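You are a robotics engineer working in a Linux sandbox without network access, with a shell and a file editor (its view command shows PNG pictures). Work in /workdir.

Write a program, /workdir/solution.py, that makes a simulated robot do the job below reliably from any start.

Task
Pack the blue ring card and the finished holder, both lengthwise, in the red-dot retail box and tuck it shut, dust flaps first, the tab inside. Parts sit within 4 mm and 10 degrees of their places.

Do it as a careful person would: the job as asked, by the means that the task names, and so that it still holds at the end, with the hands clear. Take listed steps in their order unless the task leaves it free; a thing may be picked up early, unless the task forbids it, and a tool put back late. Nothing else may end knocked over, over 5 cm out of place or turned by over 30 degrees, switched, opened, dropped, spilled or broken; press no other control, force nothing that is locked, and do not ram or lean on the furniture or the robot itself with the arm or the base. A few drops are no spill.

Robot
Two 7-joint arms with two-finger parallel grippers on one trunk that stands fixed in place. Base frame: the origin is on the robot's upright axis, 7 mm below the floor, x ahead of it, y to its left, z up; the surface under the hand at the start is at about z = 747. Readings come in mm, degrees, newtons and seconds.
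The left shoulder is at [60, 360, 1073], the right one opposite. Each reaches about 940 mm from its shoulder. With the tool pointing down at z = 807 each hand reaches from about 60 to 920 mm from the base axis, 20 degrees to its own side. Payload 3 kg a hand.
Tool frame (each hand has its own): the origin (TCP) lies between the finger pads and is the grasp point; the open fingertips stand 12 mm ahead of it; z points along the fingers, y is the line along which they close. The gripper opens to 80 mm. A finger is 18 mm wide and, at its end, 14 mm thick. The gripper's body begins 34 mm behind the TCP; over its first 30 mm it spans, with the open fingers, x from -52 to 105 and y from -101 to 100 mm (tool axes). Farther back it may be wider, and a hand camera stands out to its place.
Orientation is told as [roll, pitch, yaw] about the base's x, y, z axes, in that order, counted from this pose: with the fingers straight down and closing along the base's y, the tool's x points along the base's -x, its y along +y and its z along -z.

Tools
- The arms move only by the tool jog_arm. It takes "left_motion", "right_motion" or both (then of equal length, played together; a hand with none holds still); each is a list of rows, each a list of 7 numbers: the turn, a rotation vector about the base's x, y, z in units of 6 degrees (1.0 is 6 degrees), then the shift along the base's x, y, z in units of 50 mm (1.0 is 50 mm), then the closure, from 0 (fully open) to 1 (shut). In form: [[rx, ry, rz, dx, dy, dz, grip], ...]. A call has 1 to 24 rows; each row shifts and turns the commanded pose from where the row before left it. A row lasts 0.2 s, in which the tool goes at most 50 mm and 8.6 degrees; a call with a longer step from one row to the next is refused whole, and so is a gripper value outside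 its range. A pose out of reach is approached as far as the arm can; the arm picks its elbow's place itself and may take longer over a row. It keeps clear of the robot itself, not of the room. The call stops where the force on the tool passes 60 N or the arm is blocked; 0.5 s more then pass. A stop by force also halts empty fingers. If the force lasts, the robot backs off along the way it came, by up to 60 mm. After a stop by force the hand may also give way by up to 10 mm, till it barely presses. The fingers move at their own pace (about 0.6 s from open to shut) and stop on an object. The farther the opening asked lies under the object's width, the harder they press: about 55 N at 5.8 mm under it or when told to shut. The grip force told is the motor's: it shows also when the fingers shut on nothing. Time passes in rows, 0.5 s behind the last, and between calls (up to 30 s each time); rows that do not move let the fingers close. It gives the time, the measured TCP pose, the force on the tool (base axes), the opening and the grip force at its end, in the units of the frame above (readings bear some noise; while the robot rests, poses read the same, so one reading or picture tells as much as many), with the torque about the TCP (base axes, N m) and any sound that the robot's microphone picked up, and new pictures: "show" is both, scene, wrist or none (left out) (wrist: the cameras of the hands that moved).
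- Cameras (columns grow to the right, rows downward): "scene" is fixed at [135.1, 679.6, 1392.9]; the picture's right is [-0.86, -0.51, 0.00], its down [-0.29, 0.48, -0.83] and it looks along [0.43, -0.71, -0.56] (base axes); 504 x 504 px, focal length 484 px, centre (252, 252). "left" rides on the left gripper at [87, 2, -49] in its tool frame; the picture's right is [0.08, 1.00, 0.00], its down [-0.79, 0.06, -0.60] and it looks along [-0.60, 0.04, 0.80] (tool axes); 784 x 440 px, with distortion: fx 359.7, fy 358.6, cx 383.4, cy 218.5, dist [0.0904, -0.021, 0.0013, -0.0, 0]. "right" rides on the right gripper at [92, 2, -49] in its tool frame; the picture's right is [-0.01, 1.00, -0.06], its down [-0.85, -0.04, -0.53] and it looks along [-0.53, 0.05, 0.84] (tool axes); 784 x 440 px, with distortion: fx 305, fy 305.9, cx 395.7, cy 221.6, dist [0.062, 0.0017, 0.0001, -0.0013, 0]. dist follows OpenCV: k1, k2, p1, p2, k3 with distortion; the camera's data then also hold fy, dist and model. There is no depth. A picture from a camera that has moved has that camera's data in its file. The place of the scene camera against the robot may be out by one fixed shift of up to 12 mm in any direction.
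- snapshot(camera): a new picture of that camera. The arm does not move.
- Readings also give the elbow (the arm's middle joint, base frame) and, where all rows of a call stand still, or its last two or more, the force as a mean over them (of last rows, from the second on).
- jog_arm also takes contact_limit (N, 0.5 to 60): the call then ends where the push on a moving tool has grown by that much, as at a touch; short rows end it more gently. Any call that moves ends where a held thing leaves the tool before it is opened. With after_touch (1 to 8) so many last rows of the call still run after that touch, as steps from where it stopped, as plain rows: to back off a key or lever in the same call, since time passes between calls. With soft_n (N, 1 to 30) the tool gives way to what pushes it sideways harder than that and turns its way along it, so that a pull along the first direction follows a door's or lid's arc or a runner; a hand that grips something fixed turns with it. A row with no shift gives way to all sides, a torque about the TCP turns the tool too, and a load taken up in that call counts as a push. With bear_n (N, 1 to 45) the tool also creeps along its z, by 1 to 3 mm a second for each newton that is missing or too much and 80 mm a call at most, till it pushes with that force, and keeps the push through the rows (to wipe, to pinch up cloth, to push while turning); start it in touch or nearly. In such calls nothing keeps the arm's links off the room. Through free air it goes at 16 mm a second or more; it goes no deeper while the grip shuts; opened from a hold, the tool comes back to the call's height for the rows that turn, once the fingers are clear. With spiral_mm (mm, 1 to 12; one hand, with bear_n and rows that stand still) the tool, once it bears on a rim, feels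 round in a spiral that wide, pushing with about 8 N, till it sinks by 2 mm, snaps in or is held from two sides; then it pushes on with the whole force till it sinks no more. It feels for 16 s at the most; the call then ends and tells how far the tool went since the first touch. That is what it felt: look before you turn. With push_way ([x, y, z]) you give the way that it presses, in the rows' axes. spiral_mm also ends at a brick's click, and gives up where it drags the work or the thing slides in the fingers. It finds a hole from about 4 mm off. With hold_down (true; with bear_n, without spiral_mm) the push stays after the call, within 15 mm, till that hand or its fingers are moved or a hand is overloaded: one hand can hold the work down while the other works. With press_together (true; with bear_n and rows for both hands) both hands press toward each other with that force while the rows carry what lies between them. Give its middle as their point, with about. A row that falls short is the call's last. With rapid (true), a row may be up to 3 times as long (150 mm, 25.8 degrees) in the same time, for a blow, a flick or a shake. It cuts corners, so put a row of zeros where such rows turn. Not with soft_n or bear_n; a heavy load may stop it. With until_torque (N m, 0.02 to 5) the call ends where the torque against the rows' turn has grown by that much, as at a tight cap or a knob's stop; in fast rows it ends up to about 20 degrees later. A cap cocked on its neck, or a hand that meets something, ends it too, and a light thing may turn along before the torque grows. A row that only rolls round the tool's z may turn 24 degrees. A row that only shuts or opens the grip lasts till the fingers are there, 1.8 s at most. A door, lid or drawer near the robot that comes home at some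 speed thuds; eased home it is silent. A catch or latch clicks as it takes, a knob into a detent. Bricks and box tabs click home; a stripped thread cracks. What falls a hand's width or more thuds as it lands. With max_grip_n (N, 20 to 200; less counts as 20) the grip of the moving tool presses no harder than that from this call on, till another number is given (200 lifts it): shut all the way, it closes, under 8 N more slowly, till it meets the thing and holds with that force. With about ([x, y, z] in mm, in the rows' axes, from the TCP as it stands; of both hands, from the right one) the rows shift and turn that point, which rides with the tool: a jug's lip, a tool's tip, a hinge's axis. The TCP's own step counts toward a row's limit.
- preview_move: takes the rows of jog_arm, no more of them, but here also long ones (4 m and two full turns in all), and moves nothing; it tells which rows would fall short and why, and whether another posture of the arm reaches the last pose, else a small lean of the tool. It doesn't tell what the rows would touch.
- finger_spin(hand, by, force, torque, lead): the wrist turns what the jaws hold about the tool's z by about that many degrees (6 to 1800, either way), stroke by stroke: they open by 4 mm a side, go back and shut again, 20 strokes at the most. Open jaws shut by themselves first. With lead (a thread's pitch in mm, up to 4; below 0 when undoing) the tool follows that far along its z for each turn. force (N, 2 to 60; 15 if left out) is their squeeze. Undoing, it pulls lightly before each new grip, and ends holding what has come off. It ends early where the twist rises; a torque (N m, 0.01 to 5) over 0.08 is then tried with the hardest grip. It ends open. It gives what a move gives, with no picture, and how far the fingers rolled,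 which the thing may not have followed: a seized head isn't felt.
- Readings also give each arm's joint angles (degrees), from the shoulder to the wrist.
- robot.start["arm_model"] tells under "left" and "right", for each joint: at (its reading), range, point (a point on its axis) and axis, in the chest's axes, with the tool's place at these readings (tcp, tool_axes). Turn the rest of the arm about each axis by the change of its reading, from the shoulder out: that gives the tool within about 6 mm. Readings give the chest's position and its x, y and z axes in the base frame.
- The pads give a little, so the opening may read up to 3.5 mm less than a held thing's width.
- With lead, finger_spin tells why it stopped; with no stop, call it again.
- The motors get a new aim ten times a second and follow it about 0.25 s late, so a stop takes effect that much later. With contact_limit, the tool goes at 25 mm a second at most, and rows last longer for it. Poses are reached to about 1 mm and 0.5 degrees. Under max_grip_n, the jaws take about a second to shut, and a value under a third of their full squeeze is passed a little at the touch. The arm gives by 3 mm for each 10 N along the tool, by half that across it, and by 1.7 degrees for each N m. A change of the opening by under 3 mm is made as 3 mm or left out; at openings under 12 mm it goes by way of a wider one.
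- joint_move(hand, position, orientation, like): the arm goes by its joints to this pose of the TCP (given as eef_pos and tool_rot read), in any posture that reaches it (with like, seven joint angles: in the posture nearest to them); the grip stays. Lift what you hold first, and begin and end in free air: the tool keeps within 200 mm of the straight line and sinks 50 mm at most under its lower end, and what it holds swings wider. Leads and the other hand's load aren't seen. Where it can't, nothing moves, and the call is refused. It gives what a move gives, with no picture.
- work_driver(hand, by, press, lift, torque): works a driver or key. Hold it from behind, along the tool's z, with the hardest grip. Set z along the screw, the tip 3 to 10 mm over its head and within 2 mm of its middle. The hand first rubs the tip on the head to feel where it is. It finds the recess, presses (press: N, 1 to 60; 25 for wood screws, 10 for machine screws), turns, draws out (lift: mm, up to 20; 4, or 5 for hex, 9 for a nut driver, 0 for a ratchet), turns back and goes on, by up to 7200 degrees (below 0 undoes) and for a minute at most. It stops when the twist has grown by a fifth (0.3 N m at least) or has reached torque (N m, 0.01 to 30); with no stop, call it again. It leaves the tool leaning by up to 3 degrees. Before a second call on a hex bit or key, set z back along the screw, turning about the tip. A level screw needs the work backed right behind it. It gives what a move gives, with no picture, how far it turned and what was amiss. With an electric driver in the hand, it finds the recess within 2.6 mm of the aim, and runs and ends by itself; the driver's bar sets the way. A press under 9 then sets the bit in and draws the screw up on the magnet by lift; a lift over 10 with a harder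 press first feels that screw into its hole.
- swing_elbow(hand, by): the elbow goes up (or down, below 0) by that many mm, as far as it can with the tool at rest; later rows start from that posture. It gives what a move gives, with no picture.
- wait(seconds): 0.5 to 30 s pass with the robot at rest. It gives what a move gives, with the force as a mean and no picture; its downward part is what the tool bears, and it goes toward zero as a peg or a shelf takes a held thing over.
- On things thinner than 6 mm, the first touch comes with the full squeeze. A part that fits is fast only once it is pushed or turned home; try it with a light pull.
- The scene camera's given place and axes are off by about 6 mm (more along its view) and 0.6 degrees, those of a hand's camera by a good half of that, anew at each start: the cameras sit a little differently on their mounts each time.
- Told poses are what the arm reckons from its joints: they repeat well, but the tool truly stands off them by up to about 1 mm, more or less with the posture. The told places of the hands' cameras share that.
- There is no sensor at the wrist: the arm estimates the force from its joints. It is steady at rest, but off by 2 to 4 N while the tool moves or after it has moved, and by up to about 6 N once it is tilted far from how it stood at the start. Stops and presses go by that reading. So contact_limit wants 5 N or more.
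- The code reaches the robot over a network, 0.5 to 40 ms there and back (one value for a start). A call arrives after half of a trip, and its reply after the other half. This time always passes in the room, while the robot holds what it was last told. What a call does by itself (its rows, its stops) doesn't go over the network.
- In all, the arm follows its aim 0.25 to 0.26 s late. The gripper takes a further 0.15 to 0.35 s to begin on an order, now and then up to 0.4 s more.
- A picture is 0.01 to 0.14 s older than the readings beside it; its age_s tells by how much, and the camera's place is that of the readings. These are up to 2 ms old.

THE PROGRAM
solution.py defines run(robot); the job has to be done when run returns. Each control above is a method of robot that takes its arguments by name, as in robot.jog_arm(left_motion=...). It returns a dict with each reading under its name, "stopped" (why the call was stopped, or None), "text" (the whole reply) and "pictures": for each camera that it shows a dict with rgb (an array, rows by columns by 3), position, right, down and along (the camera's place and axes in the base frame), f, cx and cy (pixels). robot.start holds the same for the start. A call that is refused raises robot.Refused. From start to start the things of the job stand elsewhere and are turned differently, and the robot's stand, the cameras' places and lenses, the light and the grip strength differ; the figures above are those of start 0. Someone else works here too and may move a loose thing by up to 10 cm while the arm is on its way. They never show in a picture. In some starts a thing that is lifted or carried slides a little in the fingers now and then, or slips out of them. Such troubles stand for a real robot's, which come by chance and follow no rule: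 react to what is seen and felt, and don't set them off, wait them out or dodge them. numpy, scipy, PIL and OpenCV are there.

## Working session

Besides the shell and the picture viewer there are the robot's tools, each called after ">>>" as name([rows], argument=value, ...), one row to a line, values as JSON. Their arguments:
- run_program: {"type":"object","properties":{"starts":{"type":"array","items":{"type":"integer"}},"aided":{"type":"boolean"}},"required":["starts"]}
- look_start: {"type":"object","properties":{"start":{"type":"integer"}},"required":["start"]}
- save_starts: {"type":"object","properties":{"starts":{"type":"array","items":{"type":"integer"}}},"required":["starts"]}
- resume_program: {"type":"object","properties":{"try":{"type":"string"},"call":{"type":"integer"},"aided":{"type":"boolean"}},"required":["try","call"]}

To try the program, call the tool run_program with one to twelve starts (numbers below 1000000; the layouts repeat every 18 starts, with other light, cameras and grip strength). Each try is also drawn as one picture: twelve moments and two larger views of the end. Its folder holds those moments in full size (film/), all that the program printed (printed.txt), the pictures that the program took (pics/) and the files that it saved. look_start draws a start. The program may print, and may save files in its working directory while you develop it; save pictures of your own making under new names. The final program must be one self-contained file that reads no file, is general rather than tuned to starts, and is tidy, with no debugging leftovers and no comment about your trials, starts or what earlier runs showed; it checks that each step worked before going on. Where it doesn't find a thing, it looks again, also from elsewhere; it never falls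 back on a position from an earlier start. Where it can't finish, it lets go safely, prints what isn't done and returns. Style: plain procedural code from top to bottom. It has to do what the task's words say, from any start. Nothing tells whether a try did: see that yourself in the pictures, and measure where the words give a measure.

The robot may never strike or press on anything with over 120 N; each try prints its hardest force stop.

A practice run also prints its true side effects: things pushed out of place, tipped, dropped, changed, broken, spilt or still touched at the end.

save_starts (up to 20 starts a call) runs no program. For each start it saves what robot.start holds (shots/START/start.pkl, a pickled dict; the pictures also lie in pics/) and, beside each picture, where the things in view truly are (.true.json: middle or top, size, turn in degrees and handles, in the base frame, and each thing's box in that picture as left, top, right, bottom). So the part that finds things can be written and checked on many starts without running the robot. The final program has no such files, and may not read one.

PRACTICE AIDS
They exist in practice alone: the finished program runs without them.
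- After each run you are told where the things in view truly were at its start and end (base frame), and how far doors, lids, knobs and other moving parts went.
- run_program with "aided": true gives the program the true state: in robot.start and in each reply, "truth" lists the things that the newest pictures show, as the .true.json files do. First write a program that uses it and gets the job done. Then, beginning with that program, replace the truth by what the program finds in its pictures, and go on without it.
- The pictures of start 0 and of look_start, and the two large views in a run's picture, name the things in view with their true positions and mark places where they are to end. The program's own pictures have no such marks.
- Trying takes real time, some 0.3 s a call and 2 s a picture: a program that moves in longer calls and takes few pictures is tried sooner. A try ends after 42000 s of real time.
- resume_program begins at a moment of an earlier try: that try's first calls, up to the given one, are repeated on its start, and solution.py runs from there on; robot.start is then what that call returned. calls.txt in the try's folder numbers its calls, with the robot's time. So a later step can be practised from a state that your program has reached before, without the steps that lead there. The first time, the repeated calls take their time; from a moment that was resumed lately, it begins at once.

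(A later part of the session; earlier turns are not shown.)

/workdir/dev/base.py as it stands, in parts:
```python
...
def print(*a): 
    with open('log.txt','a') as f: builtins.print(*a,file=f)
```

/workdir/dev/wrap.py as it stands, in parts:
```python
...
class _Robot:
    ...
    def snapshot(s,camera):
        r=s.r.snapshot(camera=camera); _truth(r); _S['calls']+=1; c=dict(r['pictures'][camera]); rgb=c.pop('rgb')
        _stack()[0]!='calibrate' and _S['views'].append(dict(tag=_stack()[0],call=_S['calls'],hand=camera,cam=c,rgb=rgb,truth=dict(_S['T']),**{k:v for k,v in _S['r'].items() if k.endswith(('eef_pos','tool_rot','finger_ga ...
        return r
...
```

>>> run_program(starts=[131,132,133,134,135,136,137,138,139,140,141,142])

```text
start 131: the program ran to its end; ended at 421 s after 322 calls; force stops 0; side effects: none; picture: runs/055_start131/film.png
truly, at the start (base frame, mm): ring card middle [400.0, -262.0, 805.0], turned 90.0 degrees; finished holder middle [404.0, 107.0, 782.0], turned 6.0 degrees; red-dot retail box right dust flap middle [494.0, -145.0, 884.0], turned to 92.0 degrees (shut 0.0, open 90.0); blue-sealed box middle [689.0, 352.0, 814.0], turned -95.0 degrees; red-sealed box middle [631.0, 355.0, 814.0], turned -95.0 degrees; orange-sealed box middle [747.0, 345.0, 814.0], turned -95.0 degrees; red-dot retail box left dust flap middle [493.0, 9.0, 884.0], turned to 92.0 degrees (shut 0.0, open 90.0); green-sealed box middle [573.0, 362.0, 814.0], turned -95.0 degrees; red-dot retail box tuck tab middle [507.0, -68.0, 903.0], turned to 20.0 degrees (shut 90.0, open 22.0); red-dot retail box lid middle [506.0, -68.0, 887.0], turned to 100.0 degrees (shut 0.0, open 110.0); ribbed foam stand middle [660.0, 354.0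, 764.0], turned -95.0 degrees; red-dot retail box middle [493.0, -68.0, 817.0], turned -90.0 degrees; retail box leaflet middle [754.0, -126.0, 879.0], turned -82.0 degrees; packing pallet middle [455.0, -68.0, 771.0], turned -90.0 degrees
truly, at the end (base frame, mm): red-dot retail box lid middle [493.0, -68.0, 877.0], turned to -0.0 degrees (shut 0.0, open 110.0); red-dot retail box right dust flap middle [493.0, -137.0, 875.0], turned to 0.9 degrees (shut 0.0, open 90.0); red-dot retail box middle [492.0, -68.0, 817.0], turned -89.0 degrees; packing pallet middle [455.0, -68.0, 771.0], turned -90.0 degrees; retail box leaflet middle [754.0, -126.0, 879.0], turned -82.0 degrees
truly, parts that move: red-dot retail box right dust flap turns from 0 (shut) to 90 (open) degrees: 92 at the start, -0 to 92 on the way, 0.9 at the end; red-dot retail box left dust flap turns from 0 (shut) to 90 (open) degrees: 92 at the start, -0 to 92 on the way, 0.9 at the end; red-dot retail box tuck tab turns from 90 (shut) to 22 (open) degrees: 20 at the start, -0 to 119.1 on the way, 87.8 at the end; red-dot retail box lid turns from 0 (shut) to 110 (open) degrees: 100 at the start, -0 to 175 on the way, -0 at the end; export carton back bottom flap turns from 90 (shut) to 0 (open) degrees: 0 at the start, 0 to 0 on the way, 0 at the end; export carton right bottom flap turns from 90 (shut) to 0 (open) degrees: -0 at the start, -0 to -0 on the way, -0 at the end
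The card and the holder are packed, and the box is tucked shut.

start 132: the program ran to its end; ended at 420 s after 322 calls; force stops 0; side effects: none; picture: runs/055_start132/film.png
truly, at the start (base frame, mm): ring card middle [489.0, -219.0, 799.0], turned 94.0 degrees; finished holder middle [481.0, 159.0, 775.0], turned -25.0 degrees; red-dot retail box right dust flap middle [577.0, -97.0, 878.0], turned to 92.0 degrees (shut 0.0, open 90.0); red-dot retail box left dust flap middle [568.0, 58.0, 878.0], turned to 92.0 degrees (shut 0.0, open 90.0); red-dot retail box tuck tab middle [586.0, -19.0, 897.0], turned to 20.0 degrees (shut 90.0, open 22.0); red-dot retail box lid middle [585.0, -19.0, 881.0], turned to 100.0 degrees (shut 0.0, open 110.0); red-dot retail box middle [572.0, -20.0, 811.0], turned -86.0 degrees; retail box leaflet middle [864.0, 37.0, 873.0], turned -92.0 degrees; red-sealed box middle [680.0, 407.0, 807.0], turned -97.0 degrees; blue-sealed box middle [738.0, 402.0, 807.0], turned -97.0 degrees; green-sealed box middle [622.0, 416.0, 807.0], turned -97.0 degrees; orange-sealed box middle [795.0, 393.0, 807.0], turned -97.0 degrees; packing pallet middle [534.0, -22.0, 765.0], turned -86.0 degrees; ribbed foam stand middle [709.0, 406.0, 757.0], turned -97.0 degrees
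truly, at the end (base frame, mm): red-dot retail box lid middle [572.0, -20.0, 871.0], turned to -0.0 degrees (shut 0.0, open 110.0); red-dot retail box right dust flap middle [576.0, -89.0, 869.0], turned to 0.8 degrees (shut 0.0, open 90.0); red-dot retail box middle [571.0, -20.0, 811.0], turned -86.0 degrees; packing pallet middle [534.0, -22.0, 765.0], turned -86.0 degrees; retail box leaflet middle [864.0, 37.0, 873.0], turned -92.0 degrees
truly, parts that move: red-dot retail box right dust flap turns from 0 (shut) to 90 (open) degrees: 92 at the start, -0 to 92 on the way, 0.8 at the end; red-dot retail box left dust flap turns from 0 (shut) to 90 (open) degrees: 92 at the start, -0 to 92 on the way, 0.8 at the end; red-dot retail box tuck tab turns from 90 (shut) to 22 (open) degrees: 20 at the start, -0 to 118.3 on the way, 87.8 at the end; red-dot retail box lid turns from 0 (shut) to 110 (open) degrees: 100 at the start, -0 to 175 on the way, -0 at the end
The card and the holder are packed, and the box is tucked shut.

start 133: the program ran to its end; ended at 415 s after 322 calls; force stops 0; side effects: none; picture: runs/055_start133/film.png
truly, at the start (base frame, mm): ring card middle [440.0, -191.0, 792.0], turned 89.0 degrees; finished holder middle [450.0, 192.0, 771.0], turned -91.0 degrees; red-dot retail box left dust flap middle [542.0, 78.0, 871.0], turned to 92.0 degrees (shut 0.0, open 90.0); red-dot retail box tuck tab middle [553.0, 0.0, 891.0], turned to 20.0 degrees (shut 90.0, open 22.0); red-dot retail box lid middle [553.0, 0.0, 874.0], turned to 100.0 degrees (shut 0.0, open 110.0); red-dot retail box right dust flap middle [538.0, -77.0, 871.0], turned to 92.0 degrees (shut 0.0, open 90.0); red-dot retail box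 middle [540.0, 0.0, 804.0], turned -91.0 degrees; packing pallet middle [502.0, 1.0, 758.0], turned -91.0 degrees; retail box leaflet middle [826.0, 68.0, 866.0], turned -84.0 degrees; green-sealed box middle [653.0, 463.0, 801.0], turned -79.0 degrees; red-sealed box middle [710.0, 472.0, 801.0], turned -79.0 degrees; blue-sealed box middle [767.0, 484.0, 801.0], turned -79.0 degrees; ribbed foam stand middle [739.0, 479.0, 751.0], turned -79.0 degrees
truly, at the end (base frame, mm): red-dot retail box lid middle [539.0, 0.0, 864.0], turned to -0.0 degrees (shut 0.0, open 110.0); red-dot retail box right dust flap middle [537.0, -69.0, 862.0], turned to 0.9 degrees (shut 0.0, open 90.0); red-dot retail box middle [539.0, 0.0, 804.0], turned -91.0 degrees; packing pallet middle [502.0, 1.0, 758.0], turned -91.0 degrees; retail box leaflet middle [826.0, 68.0, 866.0], turned -84.0 degrees
truly, parts that move: red-dot retail box left dust flap turns from 0 (shut) to 90 (open) degrees: 92 at the start, -0 to 92 on the way, 0.9 at the end; red-dot retail box tuck tab turns from 90 (shut) to 22 (open) degrees: 20 at the start, -0 to 116.6 on the way, 87.8 at the end; red-dot retail box lid turns from 0 (shut) to 110 (open) degrees: 100 at the start, -0 to 175 on the way, -0 at the end; red-dot retail box right dust flap turns from 0 (shut) to 90 (open) degrees: 92 at the start, -0 to 92 on the way, 0.9 at the end
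The card and the holder are packed, and the box is tucked shut.

start 134: the program ran to its end; ended at 415 s after 322 calls; force stops 0; side effects: none; picture: runs/055_start134/film.png
truly, at the start (base frame, mm): ring card middle [485.0, -307.0, 793.0], turned 84.0 degrees; finished holder middle [524.0, 84.0, 768.0], turned -1.0 degrees; red-dot retail box left dust flap middle [613.0, -33.0, 876.0], turned to 92.0 degrees (shut 0.0, open 90.0); red-dot retail box right dust flap middle [597.0, -195.0, 876.0], turned to 92.0 degrees (shut 0.0, open 90.0); red-dot retail box tuck tab middle [619.0, -115.0, 897.0], turned to 20.0 degrees (shut 90.0, open 22.0); red-dot retail box lid middle [618.0, -115.0, 879.0], turned to 100.0 degrees (shut 0.0, open 110.0); green-sealed box middle [699.0, 314.0, 798.0], turned -101.0 degrees; red-sealed box middle [756.0, 302.0, 798.0], turned -101.0 degrees; blue-sealed box middle [813.0, 293.0, 798.0], turned -101.0 degrees; red-dot retail box middle [604.0, -114.0, 805.0], turned -96.0 degrees; ribbed foam stand middle [785.0, 298.0, 748.0], turned -101.0 degrees; orange-sealed box middle [870.0, 280.0, 798.0], turned -101.0 degrees; packing pallet middle [565.0, -110.0, 757.0], turned -96.0 degrees
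truly, at the end (base frame, mm): red-dot retail box lid middle [604.0, -114.0, 868.0], turned to -0.0 degrees (shut 0.0, open 110.0); red-dot retail box right dust flap middle [597.0, -186.0, 867.0], turned to 0.8 degrees (shut 0.0, open 90.0); red-dot retail box middle [603.0, -114.0, 805.0], turned -96.0 degrees; packing pallet middle [565.0, -110.0, 757.0], turned -96.0 degrees; retail box leaflet middle [844.0, -183.0, 864.0], turned -97.0 degrees
truly, parts that move: red-dot retail box left dust flap turns from 0 (shut) to 90 (open) degrees: 92 at the start, -0 to 92 on the way, 0.8 at the end; red-dot retail box right dust flap turns from 0 (shut) to 90 (open) degrees: 92 at the start, -0 to 92 on the way, 0.8 at the end; red-dot retail box tuck tab turns from 90 (shut) to 22 (open) degrees: 20 at the start, -0 to 121.1 on the way, 88.1 at the end; red-dot retail box lid turns from 0 (shut) to 110 (open) degrees: 100 at the start, -0 to 175 on the way, -0 at the end
The card and the holder are packed, and the box is tucked shut.

start 135: the program ran to its end; ended at 417 s after 322 calls; force stops 0; side effects: none; picture: runs/055_start135/film.png
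truly, at the start (base frame, mm): ring card middle [415.0, -178.0, 794.0], turned 88.0 degrees; finished holder middle [438.0, 194.0, 773.0], turned -90.0 degrees; red-dot retail box right dust flap middle [534.0, -71.0, 873.0], turned to 92.0 degrees (shut 0.0, open 90.0); green-sealed box middle [634.0, 381.0, 803.0], turned -37.0 degrees; red-dot retail box tuck tab middle [547.0, 6.0, 892.0], turned to 20.0 degrees (shut 90.0, open 22.0); red-dot retail box lid middle [546.0, 6.0, 875.0], turned to 100.0 degrees (shut 0.0, open 110.0); red-dot retail box left dust flap middle [533.0, 83.0, 873.0], turned to 92.0 degrees (shut 0.0, open 90.0); red-sealed box middle [671.0, 426.0, 803.0], turned -37.0 degrees; blue-sealed box middle [704.0, 473.0, 803.0], turned -37.0 degrees; red-dot retail box middle [533.0, 6.0, 806.0], turned -90.0 degrees; ribbed foam stand middle [687.0, 450.0, 753.0], turned -37.0 degrees; orange-sealed box middle [741.0, 518.0, 803.0], turned -37.0 degrees; packing pallet middle [496.0, 6.0, 760.0], turned -90.0 degrees; retail box leaflet middle [832.0, -35.0, 868.0], turned -83.0 degrees
truly, at the end (base frame, mm): red-dot retail box lid middle [533.0, 6.0, 865.0], turned to -0.0 degrees (shut 0.0, open 110.0); red-dot retail box right dust flap middle [533.0, -63.0, 864.0], turned to 0.9 degrees (shut 0.0, open 90.0); red-dot retail box middle [532.0, 6.0, 806.0], turned -90.0 degrees; packing pallet middle [496.0, 6.0, 760.0], turned -90.0 degrees; retail box leaflet middle [832.0, -35.0, 868.0], turned -83.0 degrees; green-sealed box middle [634.0, 381.0, 803.0], turned -37.0 degrees
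truly, parts that move: red-dot retail box right dust flap turns from 0 (shut) to 90 (open) degrees: 92 at the start, -0 to 92 on the way, 0.9 at the end; red-dot retail box tuck tab turns from 90 (shut) to 22 (open) degrees: 20 at the start, -0 to 118.4 on the way, 87.8 at the end; red-dot retail box lid turns from 0 (shut) to 110 (open) degrees: 100 at the start, -0 to 175 on the way, -0 at the end; red-dot retail box left dust flap turns from 0 (shut) to 90 (open) degrees: 92 at the start, -0 to 92 on the way, 0.9 at the end
The card and the holder are packed, and the box is tucked shut.

start 136: the program ran to its end; ended at 419 s after 322 calls; force stops 0; side effects: none; picture: runs/055_start136/film.png
truly, at the start (base frame, mm): ring card middle [444.0, -207.0, 807.0], turned 93.0 degrees; finished holder middle [432.0, 168.0, 784.0], turned -15.0 degrees; red-dot retail box right dust flap middle [536.0, -83.0, 889.0], turned to 92.0 degrees (shut 0.0, open 90.0); red-dot retail box tuck tab middle [546.0, -2.0, 909.0], turned to 20.0 degrees (shut 90.0, open 22.0); red-dot retail box lid middle [545.0, -3.0, 892.0], turned to 100.0 degrees (shut 0.0, open 110.0); red-dot retail box middle [532.0, -3.0, 820.0], turned -87.0 degrees; packing pallet middle [493.0, -5.0, 772.0], turned -87.0 degrees; retail box leaflet middle [800.0, 32.0, 880.0], turned -77.0 degrees; red-sealed box middle [676.0, 496.0, 814.0], turned -99.0 degrees; green-sealed box middle [619.0, 508.0, 814.0], turned -99.0 degrees
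truly, at the end (base frame, mm): red-dot retail box lid middle [532.0, -3.0, 881.0], turned to -0.0 degrees (shut 0.0, open 110.0); red-dot retail box right dust flap middle [536.0, -74.0, 880.0], turned to 0.9 degrees (shut 0.0, open 90.0); red-dot retail box middle [531.0, -3.0, 820.0], turned -87.0 degrees; packing pallet middle [493.0, -5.0, 772.0], turned -87.0 degrees; retail box leaflet middle [800.0, 32.0, 880.0], turned -77.0 degrees
truly, parts that move: red-dot retail box right dust flap turns from 0 (shut) to 90 (open) degrees: 92 at the start, -0 to 92 on the way, 0.9 at the end; red-dot retail box tuck tab turns from 90 (shut) to 22 (open) degrees: 20 at the start, 0.5 to 117.1 on the way, 87.9 at the end; red-dot retail box lid turns from 0 (shut) to 110 (open) degrees: 100 at the start, -0 to 175 on the way, -0 at the end; red-dot retail box left dust flap turns from 0 (shut) to 90 (open) degrees: 92 at the start, -0 to 92 on the way, 0.9 at the end
The card and the holder are packed, and the box is tucked shut.

start 137: the program ran to its end; ended at 425 s after 323 calls; force stops 0; side effects: none; picture: runs/055_start137/film.png
truly, at the start (base frame, mm): ring card middle [492.0, -160.0, 807.0], turned 91.0 degrees; finished holder middle [475.0, 210.0, 785.0], turned 36.0 degrees; red-dot retail box right dust flap middle [585.0, -44.0, 885.0], turned to 92.0 degrees (shut 0.0, open 90.0); red-dot retail box tuck tab middle [597.0, 32.0, 904.0], turned to 20.0 degrees (shut 90.0, open 22.0); red-dot retail box left dust flap middle [583.0, 108.0, 885.0], turned to 92.0 degrees (shut 0.0, open 90.0); red-dot retail box lid middle [596.0, 32.0, 888.0], turned to 100.0 degrees (shut 0.0, open 110.0); red-dot retail box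 middle [583.0, 32.0, 819.0], turned -89.0 degrees; green-sealed box middle [650.0, 449.0, 816.0], turned -98.0 degrees; red-sealed box middle [706.0, 440.0, 816.0], turned -98.0 degrees; blue-sealed box middle [764.0, 434.0, 816.0], turned -98.0 degrees; packing pallet middle [546.0, 32.0, 774.0], turned -89.0 degrees; orange-sealed box middle [821.0, 424.0, 816.0], turned -98.0 degrees; retail box leaflet middle [875.0, 31.0, 882.0], turned -80.0 degrees; ribbed foam stand middle [735.0, 438.0, 766.0], turned -98.0 degrees
truly, at the end (base frame, mm): red-dot retail box lid middle [584.0, 31.0, 878.0], turned to -0.0 degrees (shut 0.0, open 110.0); red-dot retail box right dust flap middle [584.0, -37.0, 877.0], turned to 0.8 degrees (shut 0.0, open 90.0); red-dot retail box middle [583.0, 31.0, 819.0], turned -89.0 degrees; packing pallet middle [546.0, 32.0, 774.0], turned -89.0 degrees; retail box leaflet middle [875.0, 31.0, 882.0], turned -80.0 degrees
truly, parts that move: red-dot retail box right dust flap turns from 0 (shut) to 90 (open) degrees: 92 at the start, -0 to 92 on the way, 0.8 at the end; red-dot retail box tuck tab turns from 90 (shut) to 22 (open) degrees: 20 at the start, -0 to 116.9 on the way, 87.8 at the end; red-dot retail box left dust flap turns from 0 (shut) to 90 (open) degrees: 92 at the start, -0 to 92 on the way, 0.8 at the end; red-dot retail box lid turns from 0 (shut) to 110 (open) degrees: 100 at the start, -0 to 175 on the way, -0 at the end
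The card and the holder are packed, and the box is tucked shut.

start 138: the program ran to its end; ended at 427 s after 323 calls; force stops 0; side effects: none; picture: runs/055_start138/film.png
truly, at the start (base frame, mm): ring card middle [394.0, -194.0, 792.0], turned 92.0 degrees; finished holder middle [395.0, 196.0, 768.0], turned 162.0 degrees; red-dot retail box right dust flap middle [489.0, -69.0, 875.0], turned to 92.0 degrees (shut 0.0, open 90.0); red-sealed box middle [617.0, 445.0, 798.0], turned -91.0 degrees; red-dot retail box tuck tab middle [499.0, 13.0, 895.0], turned to 20.0 degrees (shut 90.0, open 22.0); green-sealed box middle [559.0, 448.0, 798.0], turned -91.0 degrees; blue-sealed box middle [675.0, 446.0, 798.0], turned -91.0 degrees; red-dot retail box lid middle [499.0, 13.0, 878.0], turned to 100.0 degrees (shut 0.0, open 110.0); orange-sealed box middle [733.0, 442.0, 798.0], turned -91.0 degrees; ribbed foam stand middle [646.0, 446.0, 748.0], turned -91.0 degrees; red-dot retail box middle [485.0, 12.0, 805.0], turned -88.0 degrees; packing pallet middle [446.0, 11.0, 757.0], turned -88.0 degrees; retail box leaflet middle [753.0, 39.0, 864.0], turned -92.0 degrees
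truly, at the end (base frame, mm): red-dot retail box lid middle [485.0, 12.0, 867.0], turned to -0.0 degrees (shut 0.0, open 110.0); red-dot retail box middle [485.0, 12.0, 805.0], turned -88.0 degrees; packing pallet middle [446.0, 11.0, 757.0], turned -88.0 degrees; retail box leaflet middle [753.0, 39.0, 864.0], turned -92.0 degrees
truly, parts that move: red-dot retail box right dust flap turns from 0 (shut) to 90 (open) degrees: 92 at the start, -0 to 92 on the way, 0.9 at the end; red-dot retail box tuck tab turns from 90 (shut) to 22 (open) degrees: 20 at the start, -0 to 115.2 on the way, 88 at the end; red-dot retail box lid turns from 0 (shut) to 110 (open) degrees: 100 at the start, -0 to 175 on the way, -0 at the end; red-dot retail box left dust flap turns from 0 (shut) to 90 (open) degrees: 92 at the start, -0 to 92 on the way, 0.9 at the end
The card and the holder are packed, and the box is tucked shut.

start 139: the program ran to its end; ended at 423 s after 323 calls; force stops 0; side effects: none; picture: runs/055_start139/film.png
truly, at the start (base frame, mm): ring card middle [514.0, -159.0, 793.0], turned 93.0 degrees; finished holder middle [472.0, 236.0, 770.0], turned -172.0 degrees; red-dot retail box left dust flap middle [595.0, 116.0, 872.0], turned to 92.0 degrees (shut 0.0, open 90.0); red-dot retail box right dust flap middle [603.0, -38.0, 872.0], turned to 92.0 degrees (shut 0.0, open 90.0); red-dot retail box tuck tab middle [612.0, 40.0, 891.0], turned to 20.0 degrees (shut 90.0, open 22.0); red-dot retail box lid middle [611.0, 40.0, 874.0], turned to 100.0 degrees (shut 0.0, open 110.0); red-dot retail box middle [599.0, 39.0, 805.0], turned -87.0 degrees; packing pallet middle [561.0, 37.0, 759.0], turned -87.0 degrees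; green-sealed box middle [631.0, 545.0, 801.0], turned -102.0 degrees; red-sealed box middle [687.0, 531.0, 801.0], turned -102.0 degrees
truly, at the end (base frame, mm): red-dot retail box lid middle [599.0, 39.0, 864.0], turned to -0.0 degrees (shut 0.0, open 110.0); red-dot retail box right dust flap middle [602.0, -30.0, 863.0], turned to 0.9 degrees (shut 0.0, open 90.0); red-dot retail box middle [598.0, 39.0, 805.0], turned -87.0 degrees; packing pallet middle [561.0, 37.0, 759.0], turned -87.0 degrees; retail box leaflet middle [892.0, 47.0, 867.0], turned -83.0 degrees
truly, parts that move: red-dot retail box left dust flap turns from 0 (shut) to 90 (open) degrees: 92 at the start, -0 to 92 on the way, 0.9 at the end; red-dot retail box right dust flap turns from 0 (shut) to 90 (open) degrees: 92 at the start, -0 to 92 on the way, 0.9 at the end; red-dot retail box tuck tab turns from 90 (shut) to 22 (open) degrees: 20 at the start, -0 to 113.3 on the way, 87.8 at the end; red-dot retail box lid turns from 0 (shut) to 110 (open) degrees: 100 at the start, -0 to 175 on the way, -0 at the end
The card and the holder are packed, and the box is tucked shut.

start 140: the program ran to its end; ended at 432 s after 324 calls; force stops 0; side effects: none; picture: runs/055_start140/film.png
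truly, at the start (base frame, mm): ring card middle [446.0, -104.0, 795.0], turned 95.0 degrees; finished holder middle [418.0, 283.0, 770.0], turned 154.0 degrees; red-dot retail box right dust flap middle [534.0, 26.0, 877.0], turned to 92.0 degrees (shut 0.0, open 90.0); red-dot retail box tuck tab middle [541.0, 107.0, 897.0], turned to 20.0 degrees (shut 90.0, open 22.0); red-dot retail box lid middle [540.0, 107.0, 880.0], turned to 100.0 degrees (shut 0.0, open 110.0); red-dot retail box middle [527.0, 106.0, 807.0], turned -85.0 degrees; red-dot retail box left dust flap middle [520.0, 187.0, 877.0], turned to 92.0 degrees (shut 0.0, open 90.0); packing pallet middle [487.0, 103.0, 759.0], turned -85.0 degrees; green-sealed box middle [606.0, 619.0, 800.0], turned -95.0 degrees; red-sealed box middle [664.0, 612.0, 800.0], turned -95.0 degrees
truly, at the end (base frame, mm): red-dot retail box lid middle [527.0, 105.0, 869.0], turned to -0.0 degrees (shut 0.0, open 110.0); red-dot retail box right dust flap middle [533.0, 34.0, 868.0], turned to 0.9 degrees (shut 0.0, open 90.0); red-dot retail box middle [526.0, 105.0, 807.0], turned -85.0 degrees; packing pallet middle [487.0, 103.0, 759.0], turned -85.0 degrees; retail box leaflet middle [785.0, 213.0, 866.0], turned -75.0 degrees
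truly, parts that move: red-dot retail box right dust flap turns from 0 (shut) to 90 (open) degrees: 92 at the start, -0 to 92 on the way, 0.9 at the end; red-dot retail box tuck tab turns from 90 (shut) to 22 (open) degrees: 20 at the start, -0 to 120.9 on the way, 87.9 at the end; red-dot retail box lid turns from 0 (shut) to 110 (open) degrees: 100 at the start, -0 to 175 on the way, -0 at the end; red-dot retail box left dust flap turns from 0 (shut) to 90 (open) degrees: 92 at the start, -0 to 92 on the way, 0.9 at the end
The card and the holder are packed, and the box is tucked shut.

start 141: the program ran to its end; ended at 434 s after 322 calls; force stops 0; side effects: none; picture: runs/055_start141/film.png
truly, at the start (base frame, mm): ring card middle [369.0, -146.0, 803.0], turned 89.0 degrees; finished holder middle [377.0, 232.0, 783.0], turned -91.0 degrees; red-dot retail box tuck tab middle [480.0, 43.0, 900.0], turned to 20.0 degrees (shut 90.0, open 22.0); red-dot retail box lid middle [479.0, 43.0, 884.0], turned to 100.0 degrees (shut 0.0, open 110.0); orange-sealed box middle [687.0, 454.0, 812.0], turned -124.0 degrees; blue-sealed box middle [640.0, 488.0, 812.0], turned -124.0 degrees; retail box leaflet middle [720.0, 114.0, 878.0], turned -92.0 degrees; red-sealed box middle [591.0, 519.0, 812.0], turned -124.0 degrees; green-sealed box middle [544.0, 553.0, 812.0], turned -124.0 degrees; red-dot retail box middle [466.0, 43.0, 815.0], turned -91.0 degrees; ribbed foam stand middle [616.0, 504.0, 763.0], turned -124.0 degrees
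truly, at the end (base frame, mm): red-dot retail box lid middle [466.0, 42.0, 874.0], turned to -0.0 degrees (shut 0.0, open 110.0); red-dot retail box right dust flap middle [465.0, -25.0, 873.0], turned to 0.8 degrees (shut 0.0, open 90.0); red-dot retail box middle [466.0, 42.0, 815.0], turned -91.0 degrees; packing pallet middle [429.0, 44.0, 770.0], turned -91.0 degrees; retail box leaflet middle [720.0, 114.0, 878.0], turned -92.0 degrees
truly, parts that move: red-dot retail box tuck tab turns from 90 (shut) to 22 (open) degrees: 20 at the start, -0 to 121.6 on the way, 87.8 at the end; red-dot retail box lid turns from 0 (shut) to 110 (open) degrees: 100 at the start, -0 to 175 on the way, -0 at the end; red-dot retail box right dust flap turns from 0 (shut) to 90 (open) degrees: 92 at the start, -0 to 92 on the way, 0.8 at the end; red-dot retail box left dust flap turns from 0 (shut) to 90 (open) degrees: 92 at the start, -0 to 92 on the way, 0.8 at the end
The card and the holder are packed, and the box is tucked shut.

start 142: the program ran to its end; ended at 437 s after 323 calls; force stops 0; side effects: none; picture: runs/055_start142/film.png
truly, at the start (base frame, mm): ring card middle [465.0, -146.0, 805.0], turned 92.0 degrees; finished holder middle [453.0, 222.0, 782.0], turned 180.0 degrees; red-dot retail box right dust flap middle [556.0, -26.0, 884.0], turned to 92.0 degrees (shut 0.0, open 90.0); red-dot retail box left dust flap middle [549.0, 130.0, 884.0], turned to 92.0 degrees (shut 0.0, open 90.0); red-dot retail box tuck tab middle [566.0, 53.0, 904.0], turned to 20.0 degrees (shut 90.0, open 22.0); red-dot retail box lid middle [565.0, 53.0, 887.0], turned to 100.0 degrees (shut 0.0, open 110.0); red-sealed box middle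 [704.0, 493.0, 812.0], turned -126.0 degrees; blue-sealed box middle [752.0, 460.0, 812.0], turned -126.0 degrees; green-sealed box middle [659.0, 529.0, 812.0], turned -126.0 degrees; orange-sealed box middle [797.0, 425.0, 812.0], turned -126.0 degrees; red-dot retail box middle [552.0, 52.0, 817.0], turned -88.0 degrees; ribbed foam stand middle [728.0, 478.0, 763.0], turned -126.0 degrees; packing pallet middle [514.0, 50.0, 771.0], turned -88.0 degrees
truly, at the end (base frame, mm): red-dot retail box lid middle [553.0, 52.0, 877.0], turned to -0.0 degrees (shut 0.0, open 110.0); red-dot retail box right dust flap middle [556.0, -17.0, 876.0], turned to 0.8 degrees (shut 0.0, open 90.0); red-dot retail box middle [552.0, 52.0, 817.0], turned -87.0 degrees; packing pallet middle [514.0, 50.0, 771.0], turned -88.0 degrees; retail box leaflet middle [807.0, -7.0, 879.0], turned -93.0 degrees
truly, parts that move: red-dot retail box right dust flap turns from 0 (shut) to 90 (open) degrees: 92 at the start, -0 to 92 on the way, 0.8 at the end; red-dot retail box left dust flap turns from 0 (shut) to 90 (open) degrees: 92 at the start, -0 to 92 on the way, 0.8 at the end; red-dot retail box tuck tab turns from 90 (shut) to 22 (open) degrees: 20 at the start, -0 to 119.4 on the way, 87.8 at the end; red-dot retail box lid turns from 0 (shut) to 110 (open) degrees: 100 at the start, -0 to 175 on the way, -0 at the end
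The card and the holder are packed, and the box is tucked shut.
```

```bash
cd /workdir && cp solution.py dev/final_055.py; tail -2 runs/055_start131/calls.txt | cut -c1-120; cat > solution.py <<'E'
import numpy as np
def run(robot):
    t=robot.start.get('truth') or robot.snapshot(camera='left')['truth']
    if isinstance(t,dict): t=t.get('things',t)
    T={x['name']:x for x in t}; b=T['red-dot retail box']; a=np.radians(b['yaw']+90)
    A=np.array([[np.cos(a),-np.sin(a),0],[np.sin(a),np.cos(a),0],[0,0,1]])
    print('PROBE box tilt',b['tilt'],*[f"| {n} {np.round((np.array(T[n]['centre'])-b['centre'])@A,1)} tilt {T[n]['tilt']} yaw {(T[n]['yaw']-b['yaw'])%360}" for n in('ring card','finished holder') if n in T])
E
```

```text
321 418.8 s jog_arm
322 421.1 s jog_arm
```

>>> resume_program(try="055_start131", call=322, aided=true)

```text
start 131: the program ran to its end; ended at 421 s after 0 calls; force stops 0; side effects: none; picture: runs/056_start131/film.png
truly, at the start (base frame, mm): ring card middle [400.0, -262.0, 805.0], turned 90.0 degrees; finished holder middle [404.0, 107.0, 782.0], turned 6.0 degrees; red-dot retail box right dust flap middle [494.0, -145.0, 884.0], turned to 92.0 degrees (shut 0.0, open 90.0); blue-sealed box middle [689.0, 352.0, 814.0], turned -95.0 degrees; red-sealed box middle [631.0, 355.0, 814.0], turned -95.0 degrees; orange-sealed box middle [747.0, 345.0, 814.0], turned -95.0 degrees; red-dot retail box left dust flap middle [493.0, 9.0, 884.0], turned to 92.0 degrees (shut 0.0, open 90.0); green-sealed box middle [573.0, 362.0, 814.0], turned -95.0 degrees; red-dot retail box tuck tab middle [507.0, -68.0, 903.0], turned to 20.0 degrees (shut 90.0, open 22.0); red-dot retail box lid middle [506.0, -68.0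, 887.0], turned to 100.0 degrees (shut 0.0, open 110.0); ribbed foam stand middle [660.0, 354.0, 764.0], turned -95.0 degrees; red-dot retail box middle [493.0, -68.0, 817.0], turned -90.0 degrees; retail box leaflet middle [754.0, -126.0, 879.0], turned -82.0 degrees; packing pallet middle [455.0, -68.0, 771.0], turned -90.0 degrees
truly, at the end (base frame, mm): red-dot retail box lid middle [493.0, -68.0, 877.0], turned to -0.0 degrees (shut 0.0, open 110.0); red-dot retail box right dust flap middle [493.0, -137.0, 875.0], turned to 0.9 degrees (shut 0.0, open 90.0); red-dot retail box middle [492.0, -68.0, 817.0], turned -89.0 degrees; packing pallet middle [455.0, -68.0, 771.0], turned -90.0 degrees; retail box leaflet middle [754.0, -126.0, 879.0], turned -82.0 degrees
truly, parts that move: red-dot retail box right dust flap turns from 0 (shut) to 90 (open) degrees: 92 at the start, -0 to 92 on the way, 0.9 at the end; red-dot retail box left dust flap turns from 0 (shut) to 90 (open) degrees: 92 at the start, -0 to 92 on the way, 0.9 at the end; red-dot retail box tuck tab turns from 90 (shut) to 22 (open) degrees: 20 at the start, -0 to 119.1 on the way, 87.8 at the end; red-dot retail box lid turns from 0 (shut) to 110 (open) degrees: 100 at the start, -0 to 175 on the way, -0 at the end; export carton back bottom flap turns from 90 (shut) to 0 (open) degrees: 0 at the start, 0 to 0 on the way, 0 at the end
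PROBE box tilt 0 | ring card [ 7.  -0.1 -9. ] tilt 0 yaw 180.0 | finished holder [ -1.   0. -32.] tilt 90 yaw 359.0
```

View /workdir/runs/055_start131/film.png

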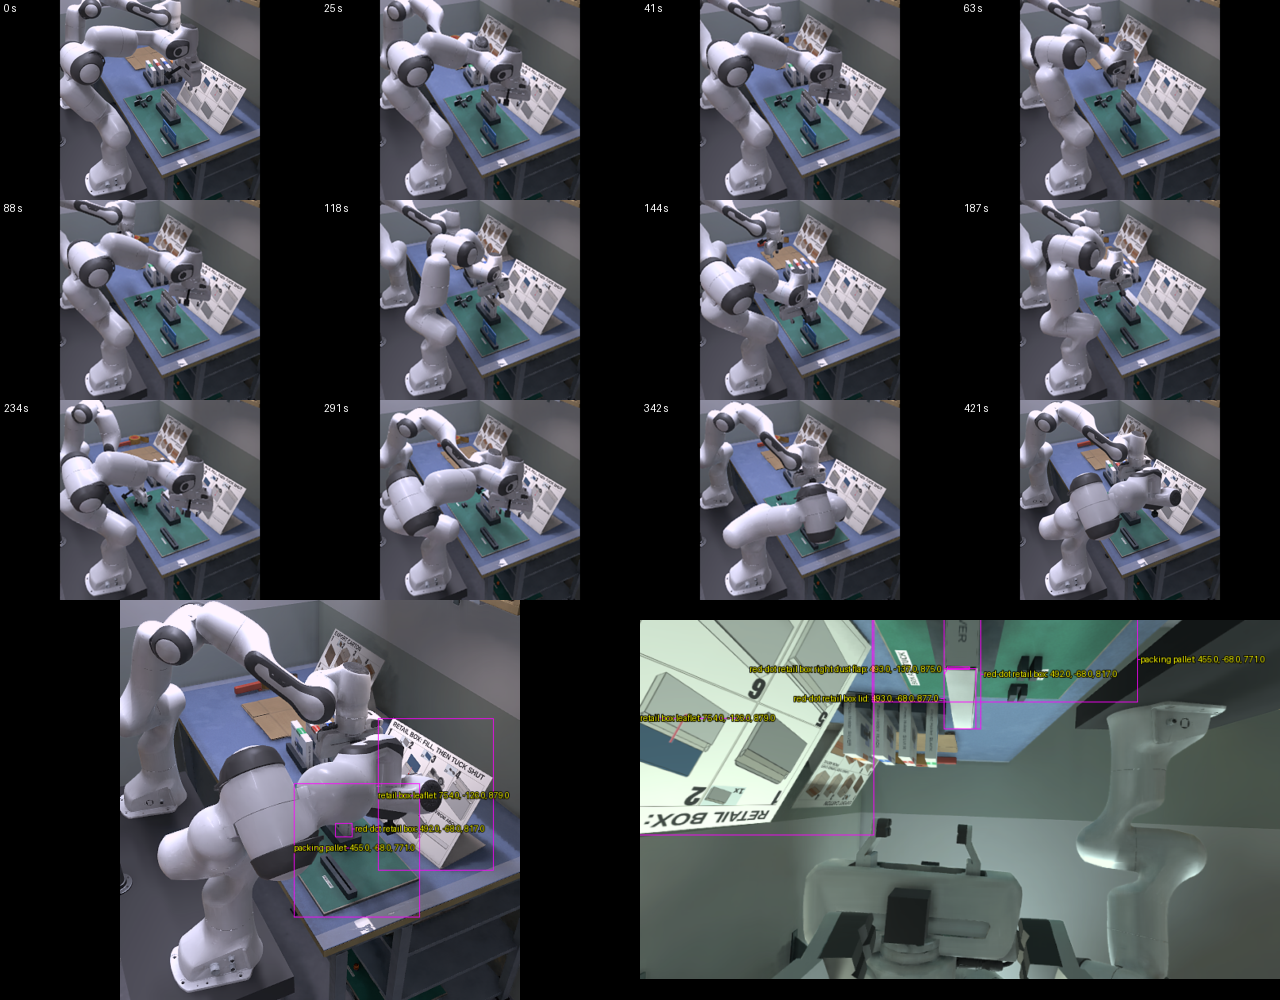

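```bash
cd /workdir && cat solution.py && ls runs | tail -20
```

```text
import numpy as np
def run(robot):
    t=robot.start.get('truth') or robot.snapshot(camera='left')['truth']
    if isinstance(t,dict): t=t.get('things',t)
    T={x['name']:x for x in t}; b=T['red-dot retail box']; a=np.radians(b['yaw']+90)
    A=np.array([[np.cos(a),-np.sin(a),0],[np.sin(a),np.cos(a),0],[0,0,1]])
    print('PROBE box tilt',b['tilt'],*[f"| {n} {np.round((np.array(T[n]['centre'])-b['centre'])@A,1)} tilt {T[n]['tilt']} yaw {(T[n]['yaw']-b['yaw'])%360}" for n in('ring card','finished holder') if n in T])
054_start124
054_start125
054_start126
054_start127
054_start128
054_start129
054_start130
055_start131
055_start132
055_start133
055_start134
055_start135
055_start136
055_start137
055_start138
055_start139
055_start140
055_start141
055_start142
056_start131
```

>>> resume_program(try="055_start132", call=322, aided=true)

```text
start 132: the program ran to its end; ended at 420 s after 0 calls; force stops 0; side effects: none; picture: runs/057_start132/film.png
truly, at the start (base frame, mm): ring card middle [489.0, -219.0, 799.0], turned 94.0 degrees; finished holder middle [481.0, 159.0, 775.0], turned -25.0 degrees; red-dot retail box right dust flap middle [577.0, -97.0, 878.0], turned to 92.0 degrees (shut 0.0, open 90.0); red-dot retail box left dust flap middle [568.0, 58.0, 878.0], turned to 92.0 degrees (shut 0.0, open 90.0); red-dot retail box tuck tab middle [586.0, -19.0, 897.0], turned to 20.0 degrees (shut 90.0, open 22.0); red-dot retail box lid middle [585.0, -19.0, 881.0], turned to 100.0 degrees (shut 0.0, open 110.0); red-dot retail box middle [572.0, -20.0, 811.0], turned -86.0 degrees; retail box leaflet middle [864.0, 37.0, 873.0], turned -92.0 degrees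; red-sealed box middle [680.0, 407.0, 807.0], turned -97.0 degrees; blue-sealed box middle [738.0, 402.0, 807.0], turned -97.0 degrees; green-sealed box middle [622.0, 416.0, 807.0], turned -97.0 degrees; orange-sealed box middle [795.0, 393.0, 807.0], turned -97.0 degrees; packing pallet middle [534.0, -22.0, 765.0], turned -86.0 degrees; ribbed foam stand middle [709.0, 406.0, 757.0], turned -97.0 degrees
truly, at the end (base frame, mm): red-dot retail box lid middle [572.0, -20.0, 871.0], turned to -0.0 degrees (shut 0.0, open 110.0); red-dot retail box tuck tab middle [562.0, -21.0, 864.0], turned to 87.8 degrees (shut 90.0, open 22.0); red-dot retail box left dust flap middle [568.0, 49.0, 869.0], turned to 0.8 degrees (shut 0.0, open 90.0); red-dot retail box right dust flap middle [576.0, -89.0, 869.0], turned to 0.8 degrees (shut 0.0, open 90.0); red-dot retail box middle [571.0, -20.0, 811.0], turned -86.0 degrees; packing pallet middle [534.0, -22.0, 765.0], turned -86.0 degrees; retail box leaflet middle [864.0, 37.0, 873.0], turned -92.0 degrees
truly, parts that move: red-dot retail box right dust flap turns from 0 (shut) to 90 (open) degrees: 92 at the start, -0 to 92 on the way, 0.8 at the end; red-dot retail box left dust flap turns from 0 (shut) to 90 (open) degrees: 92 at the start, -0 to 92 on the way, 0.8 at the end; red-dot retail box tuck tab turns from 90 (shut) to 22 (open) degrees: 20 at the start, -0 to 118.3 on the way, 87.8 at the end; red-dot retail box lid turns from 0 (shut) to 110 (open) degrees: 100 at the start, -0 to 175 on the way, -0 at the end
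PROBE box tilt 0 | ring card [ 8.1  0.4 -9. ] tilt 0 yaw 179.0 | finished holder [  0.9  -2.1 -33. ] tilt 90 yaw 359.0
```

>>> resume_program(try="055_start133", call=322, aided=true)

```text
start 133: the program ran to its end; ended at 415 s after 0 calls; force stops 0; side effects: none; picture: runs/058_start133/film.png
truly, at the start (base frame, mm): ring card middle [440.0, -191.0, 792.0], turned 89.0 degrees; finished holder middle [450.0, 192.0, 771.0], turned -91.0 degrees; red-dot retail box left dust flap middle [542.0, 78.0, 871.0], turned to 92.0 degrees (shut 0.0, open 90.0); red-dot retail box tuck tab middle [553.0, 0.0, 891.0], turned to 20.0 degrees (shut 90.0, open 22.0); red-dot retail box lid middle [553.0, 0.0, 874.0], turned to 100.0 degrees (shut 0.0, open 110.0); red-dot retail box right dust flap middle [538.0, -77.0, 871.0], turned to 92.0 degrees (shut 0.0, open 90.0); red-dot retail box middle [540.0, 0.0, 804.0], turned -91.0 degrees; packing pallet middle [502.0, 1.0, 758.0], turned -91.0 degrees; retail box leaflet middle [826.0, 68.0, 866.0], turned -84.0 degrees; green-sealed box middle [653.0, 463.0, 801.0], turned -79.0 degrees; red-sealed box middle [710.0, 472.0, 801.0], turned -79.0 degrees; blue-sealed box middle [767.0, 484.0, 801.0], turned -79.0 degrees; ribbed foam stand middle [739.0, 479.0, 751.0], turned -79.0 degrees
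truly, at the end (base frame, mm): red-dot retail box lid middle [539.0, 0.0, 864.0], turned to -0.0 degrees (shut 0.0, open 110.0); red-dot retail box tuck tab middle [529.0, 0.0, 858.0], turned to 87.8 degrees (shut 90.0, open 22.0); red-dot retail box right dust flap middle [537.0, -69.0, 862.0], turned to 0.9 degrees (shut 0.0, open 90.0); red-dot retail box left dust flap middle [541.0, 68.0, 862.0], turned to 0.9 degrees (shut 0.0, open 90.0); red-dot retail box middle [539.0, 0.0, 804.0], turned -91.0 degrees; packing pallet middle [502.0, 1.0, 758.0], turned -91.0 degrees; retail box leaflet middle [826.0, 68.0, 866.0], turned -84.0 degrees
truly, parts that move: red-dot retail box left dust flap turns from 0 (shut) to 90 (open) degrees: 92 at the start, -0 to 92 on the way, 0.9 at the end; red-dot retail box tuck tab turns from 90 (shut) to 22 (open) degrees: 20 at the start, -0 to 116.6 on the way, 87.8 at the end; red-dot retail box lid turns from 0 (shut) to 110 (open) degrees: 100 at the start, -0 to 175 on the way, -0 at the end; red-dot retail box right dust flap turns from 0 (shut) to 90 (open) degrees: 92 at the start, -0 to 92 on the way, 0.9 at the end
PROBE box tilt 0 | ring card [ 7.   0.1 -9. ] tilt 0 yaw 180.0 | finished holder [  0.  -1. -32.] tilt 91 yaw 0.0
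```

>>> resume_program(try="055_start134", call=322, aided=true)

```text
start 134: the program ran to its end; ended at 415 s after 0 calls; force stops 0; side effects: none; picture: runs/059_start134/film.png
truly, at the start (base frame, mm): ring card middle [485.0, -307.0, 793.0], turned 84.0 degrees; finished holder middle [524.0, 84.0, 768.0], turned -1.0 degrees; red-dot retail box left dust flap middle [613.0, -33.0, 876.0], turned to 92.0 degrees (shut 0.0, open 90.0); red-dot retail box right dust flap middle [597.0, -195.0, 876.0], turned to 92.0 degrees (shut 0.0, open 90.0); red-dot retail box tuck tab middle [619.0, -115.0, 897.0], turned to 20.0 degrees (shut 90.0, open 22.0); red-dot retail box lid middle [618.0, -115.0, 879.0], turned to 100.0 degrees (shut 0.0, open 110.0); green-sealed box middle [699.0, 314.0, 798.0], turned -101.0 degrees; red-sealed box middle [756.0, 302.0, 798.0], turned -101.0 degrees; blue-sealed box middle [813.0, 293.0, 798.0], turned -101.0 degrees; red-dot retail box middle [604.0, -114.0, 805.0], turned -96.0 degrees; ribbed foam stand middle [785.0, 298.0, 748.0], turned -101.0 degrees; orange-sealed box middle [870.0, 280.0, 798.0], turned -101.0 degrees; packing pallet middle [565.0, -110.0, 757.0], turned -96.0 degrees
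truly, at the end (base frame, mm): finished holder middle [604.0, -114.0, 772.0], turned -95.0 degrees; red-dot retail box lid middle [604.0, -114.0, 868.0], turned to -0.0 degrees (shut 0.0, open 110.0); red-dot retail box tuck tab middle [593.0, -113.0, 862.0], turned to 88.1 degrees (shut 90.0, open 22.0); red-dot retail box left dust flap middle [611.0, -42.0, 867.0], turned to 0.8 degrees (shut 0.0, open 90.0); red-dot retail box right dust flap middle [597.0, -186.0, 867.0], turned to 0.8 degrees (shut 0.0, open 90.0); red-dot retail box middle [603.0, -114.0, 805.0], turned -96.0 degrees; packing pallet middle [565.0, -110.0, 757.0], turned -96.0 degrees; retail box leaflet middle [844.0, -183.0, 864.0], turned -97.0 degrees
truly, parts that move: red-dot retail box left dust flap turns from 0 (shut) to 90 (open) degrees: 92 at the start, -0 to 92 on the way, 0.8 at the end; red-dot retail box right dust flap turns from 0 (shut) to 90 (open) degrees: 92 at the start, -0 to 92 on the way, 0.8 at the end; red-dot retail box tuck tab turns from 90 (shut) to 22 (open) degrees: 20 at the start, -0 to 121.1 on the way, 88.1 at the end; red-dot retail box lid turns from 0 (shut) to 110 (open) degrees: 100 at the start, -0 to 175 on the way, -0 at the end
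PROBE box tilt 0 | ring card [ 7.   0.7 -9. ] tilt 0 yaw 181.0 | finished holder [  1.    0.1 -33. ] tilt 90 yaw 1.0
```

>>> resume_program(try="055_start135", call=322, aided=true)

```text
start 135: the program ran to its end; ended at 417 s after 0 calls; force stops 0; side effects: none; picture: runs/060_start135/film.png
truly, at the start (base frame, mm): ring card middle [415.0, -178.0, 794.0], turned 88.0 degrees; finished holder middle [438.0, 194.0, 773.0], turned -90.0 degrees; red-dot retail box right dust flap middle [534.0, -71.0, 873.0], turned to 92.0 degrees (shut 0.0, open 90.0); green-sealed box middle [634.0, 381.0, 803.0], turned -37.0 degrees; red-dot retail box tuck tab middle [547.0, 6.0, 892.0], turned to 20.0 degrees (shut 90.0, open 22.0); red-dot retail box lid middle [546.0, 6.0, 875.0], turned to 100.0 degrees (shut 0.0, open 110.0); red-dot retail box left dust flap middle [533.0, 83.0, 873.0], turned to 92.0 degrees (shut 0.0, open 90.0); red-sealed box middle [671.0, 426.0, 803.0], turned -37.0 degrees; blue-sealed box middle [704.0, 473.0, 803.0], turned -37.0 degrees; red-dot retail box middle [533.0, 6.0, 806.0], turned -90.0 degrees; ribbed foam stand middle [687.0, 450.0, 753.0], turned -37.0 degrees; orange-sealed box middle [741.0, 518.0, 803.0], turned -37.0 degrees; packing pallet middle [496.0, 6.0, 760.0], turned -90.0 degrees; retail box leaflet middle [832.0, -35.0, 868.0], turned -83.0 degrees
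truly, at the end (base frame, mm): red-dot retail box lid middle [533.0, 6.0, 865.0], turned to -0.0 degrees (shut 0.0, open 110.0); red-dot retail box tuck tab middle [523.0, 6.0, 859.0], turned to 87.8 degrees (shut 90.0, open 22.0); red-dot retail box left dust flap middle [533.0, 74.0, 864.0], turned to 0.9 degrees (shut 0.0, open 90.0); red-dot retail box right dust flap middle [533.0, -63.0, 864.0], turned to 0.9 degrees (shut 0.0, open 90.0); red-dot retail box middle [532.0, 6.0, 806.0], turned -90.0 degrees; packing pallet middle [496.0, 6.0, 760.0], turned -90.0 degrees; retail box leaflet middle [832.0, -35.0, 868.0], turned -83.0 degrees; green-sealed box middle [634.0, 381.0, 803.0], turned -37.0 degrees
truly, parts that move: red-dot retail box right dust flap turns from 0 (shut) to 90 (open) degrees: 92 at the start, -0 to 92 on the way, 0.9 at the end; red-dot retail box tuck tab turns from 90 (shut) to 22 (open) degrees: 20 at the start, -0 to 118.4 on the way, 87.8 at the end; red-dot retail box lid turns from 0 (shut) to 110 (open) degrees: 100 at the start, -0 to 175 on the way, -0 at the end; red-dot retail box left dust flap turns from 0 (shut) to 90 (open) degrees: 92 at the start, -0 to 92 on the way, 0.9 at the end
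PROBE box tilt 0 | ring card [ 8.  1. -9.] tilt 0 yaw 180.0 | finished holder [ -1.   2. -32.] tilt 90 yaw 0.0
```

>>> resume_program(try="055_start136", call=322, aided=true)

```text
start 136: the program ran to its end; ended at 419 s after 0 calls; force stops 0; side effects: none; picture: runs/061_start136/film.png
truly, at the start (base frame, mm): ring card middle [444.0, -207.0, 807.0], turned 93.0 degrees; finished holder middle [432.0, 168.0, 784.0], turned -15.0 degrees; red-dot retail box right dust flap middle [536.0, -83.0, 889.0], turned to 92.0 degrees (shut 0.0, open 90.0); red-dot retail box tuck tab middle [546.0, -2.0, 909.0], turned to 20.0 degrees (shut 90.0, open 22.0); red-dot retail box lid middle [545.0, -3.0, 892.0], turned to 100.0 degrees (shut 0.0, open 110.0); red-dot retail box middle [532.0, -3.0, 820.0], turned -87.0 degrees; packing pallet middle [493.0, -5.0, 772.0], turned -87.0 degrees; retail box leaflet middle [800.0, 32.0, 880.0], turned -77.0 degrees; red-sealed box middle [676.0, 496.0, 814.0], turned -99.0 degrees; green-sealed box middle [619.0, 508.0, 814.0], turned -99.0 degrees
truly, at the end (base frame, mm): red-dot retail box lid middle [532.0, -3.0, 881.0], turned to -0.0 degrees (shut 0.0, open 110.0); red-dot retail box right dust flap middle [536.0, -74.0, 880.0], turned to 0.9 degrees (shut 0.0, open 90.0); red-dot retail box middle [531.0, -3.0, 820.0], turned -87.0 degrees; packing pallet middle [493.0, -5.0, 772.0], turned -87.0 degrees; retail box leaflet middle [800.0, 32.0, 880.0], turned -77.0 degrees
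truly, parts that move: red-dot retail box right dust flap turns from 0 (shut) to 90 (open) degrees: 92 at the start, -0 to 92 on the way, 0.9 at the end; red-dot retail box tuck tab turns from 90 (shut) to 22 (open) degrees: 20 at the start, 0.5 to 117.1 on the way, 87.9 at the end; red-dot retail box lid turns from 0 (shut) to 110 (open) degrees: 100 at the start, -0 to 175 on the way, -0 at the end
PROBE box tilt 0 | ring card [  8.    0.6 -10. ] tilt 0 yaw 180.0 | finished holder [  1.9  -1.1 -33. ] tilt 90 yaw 0.0
```

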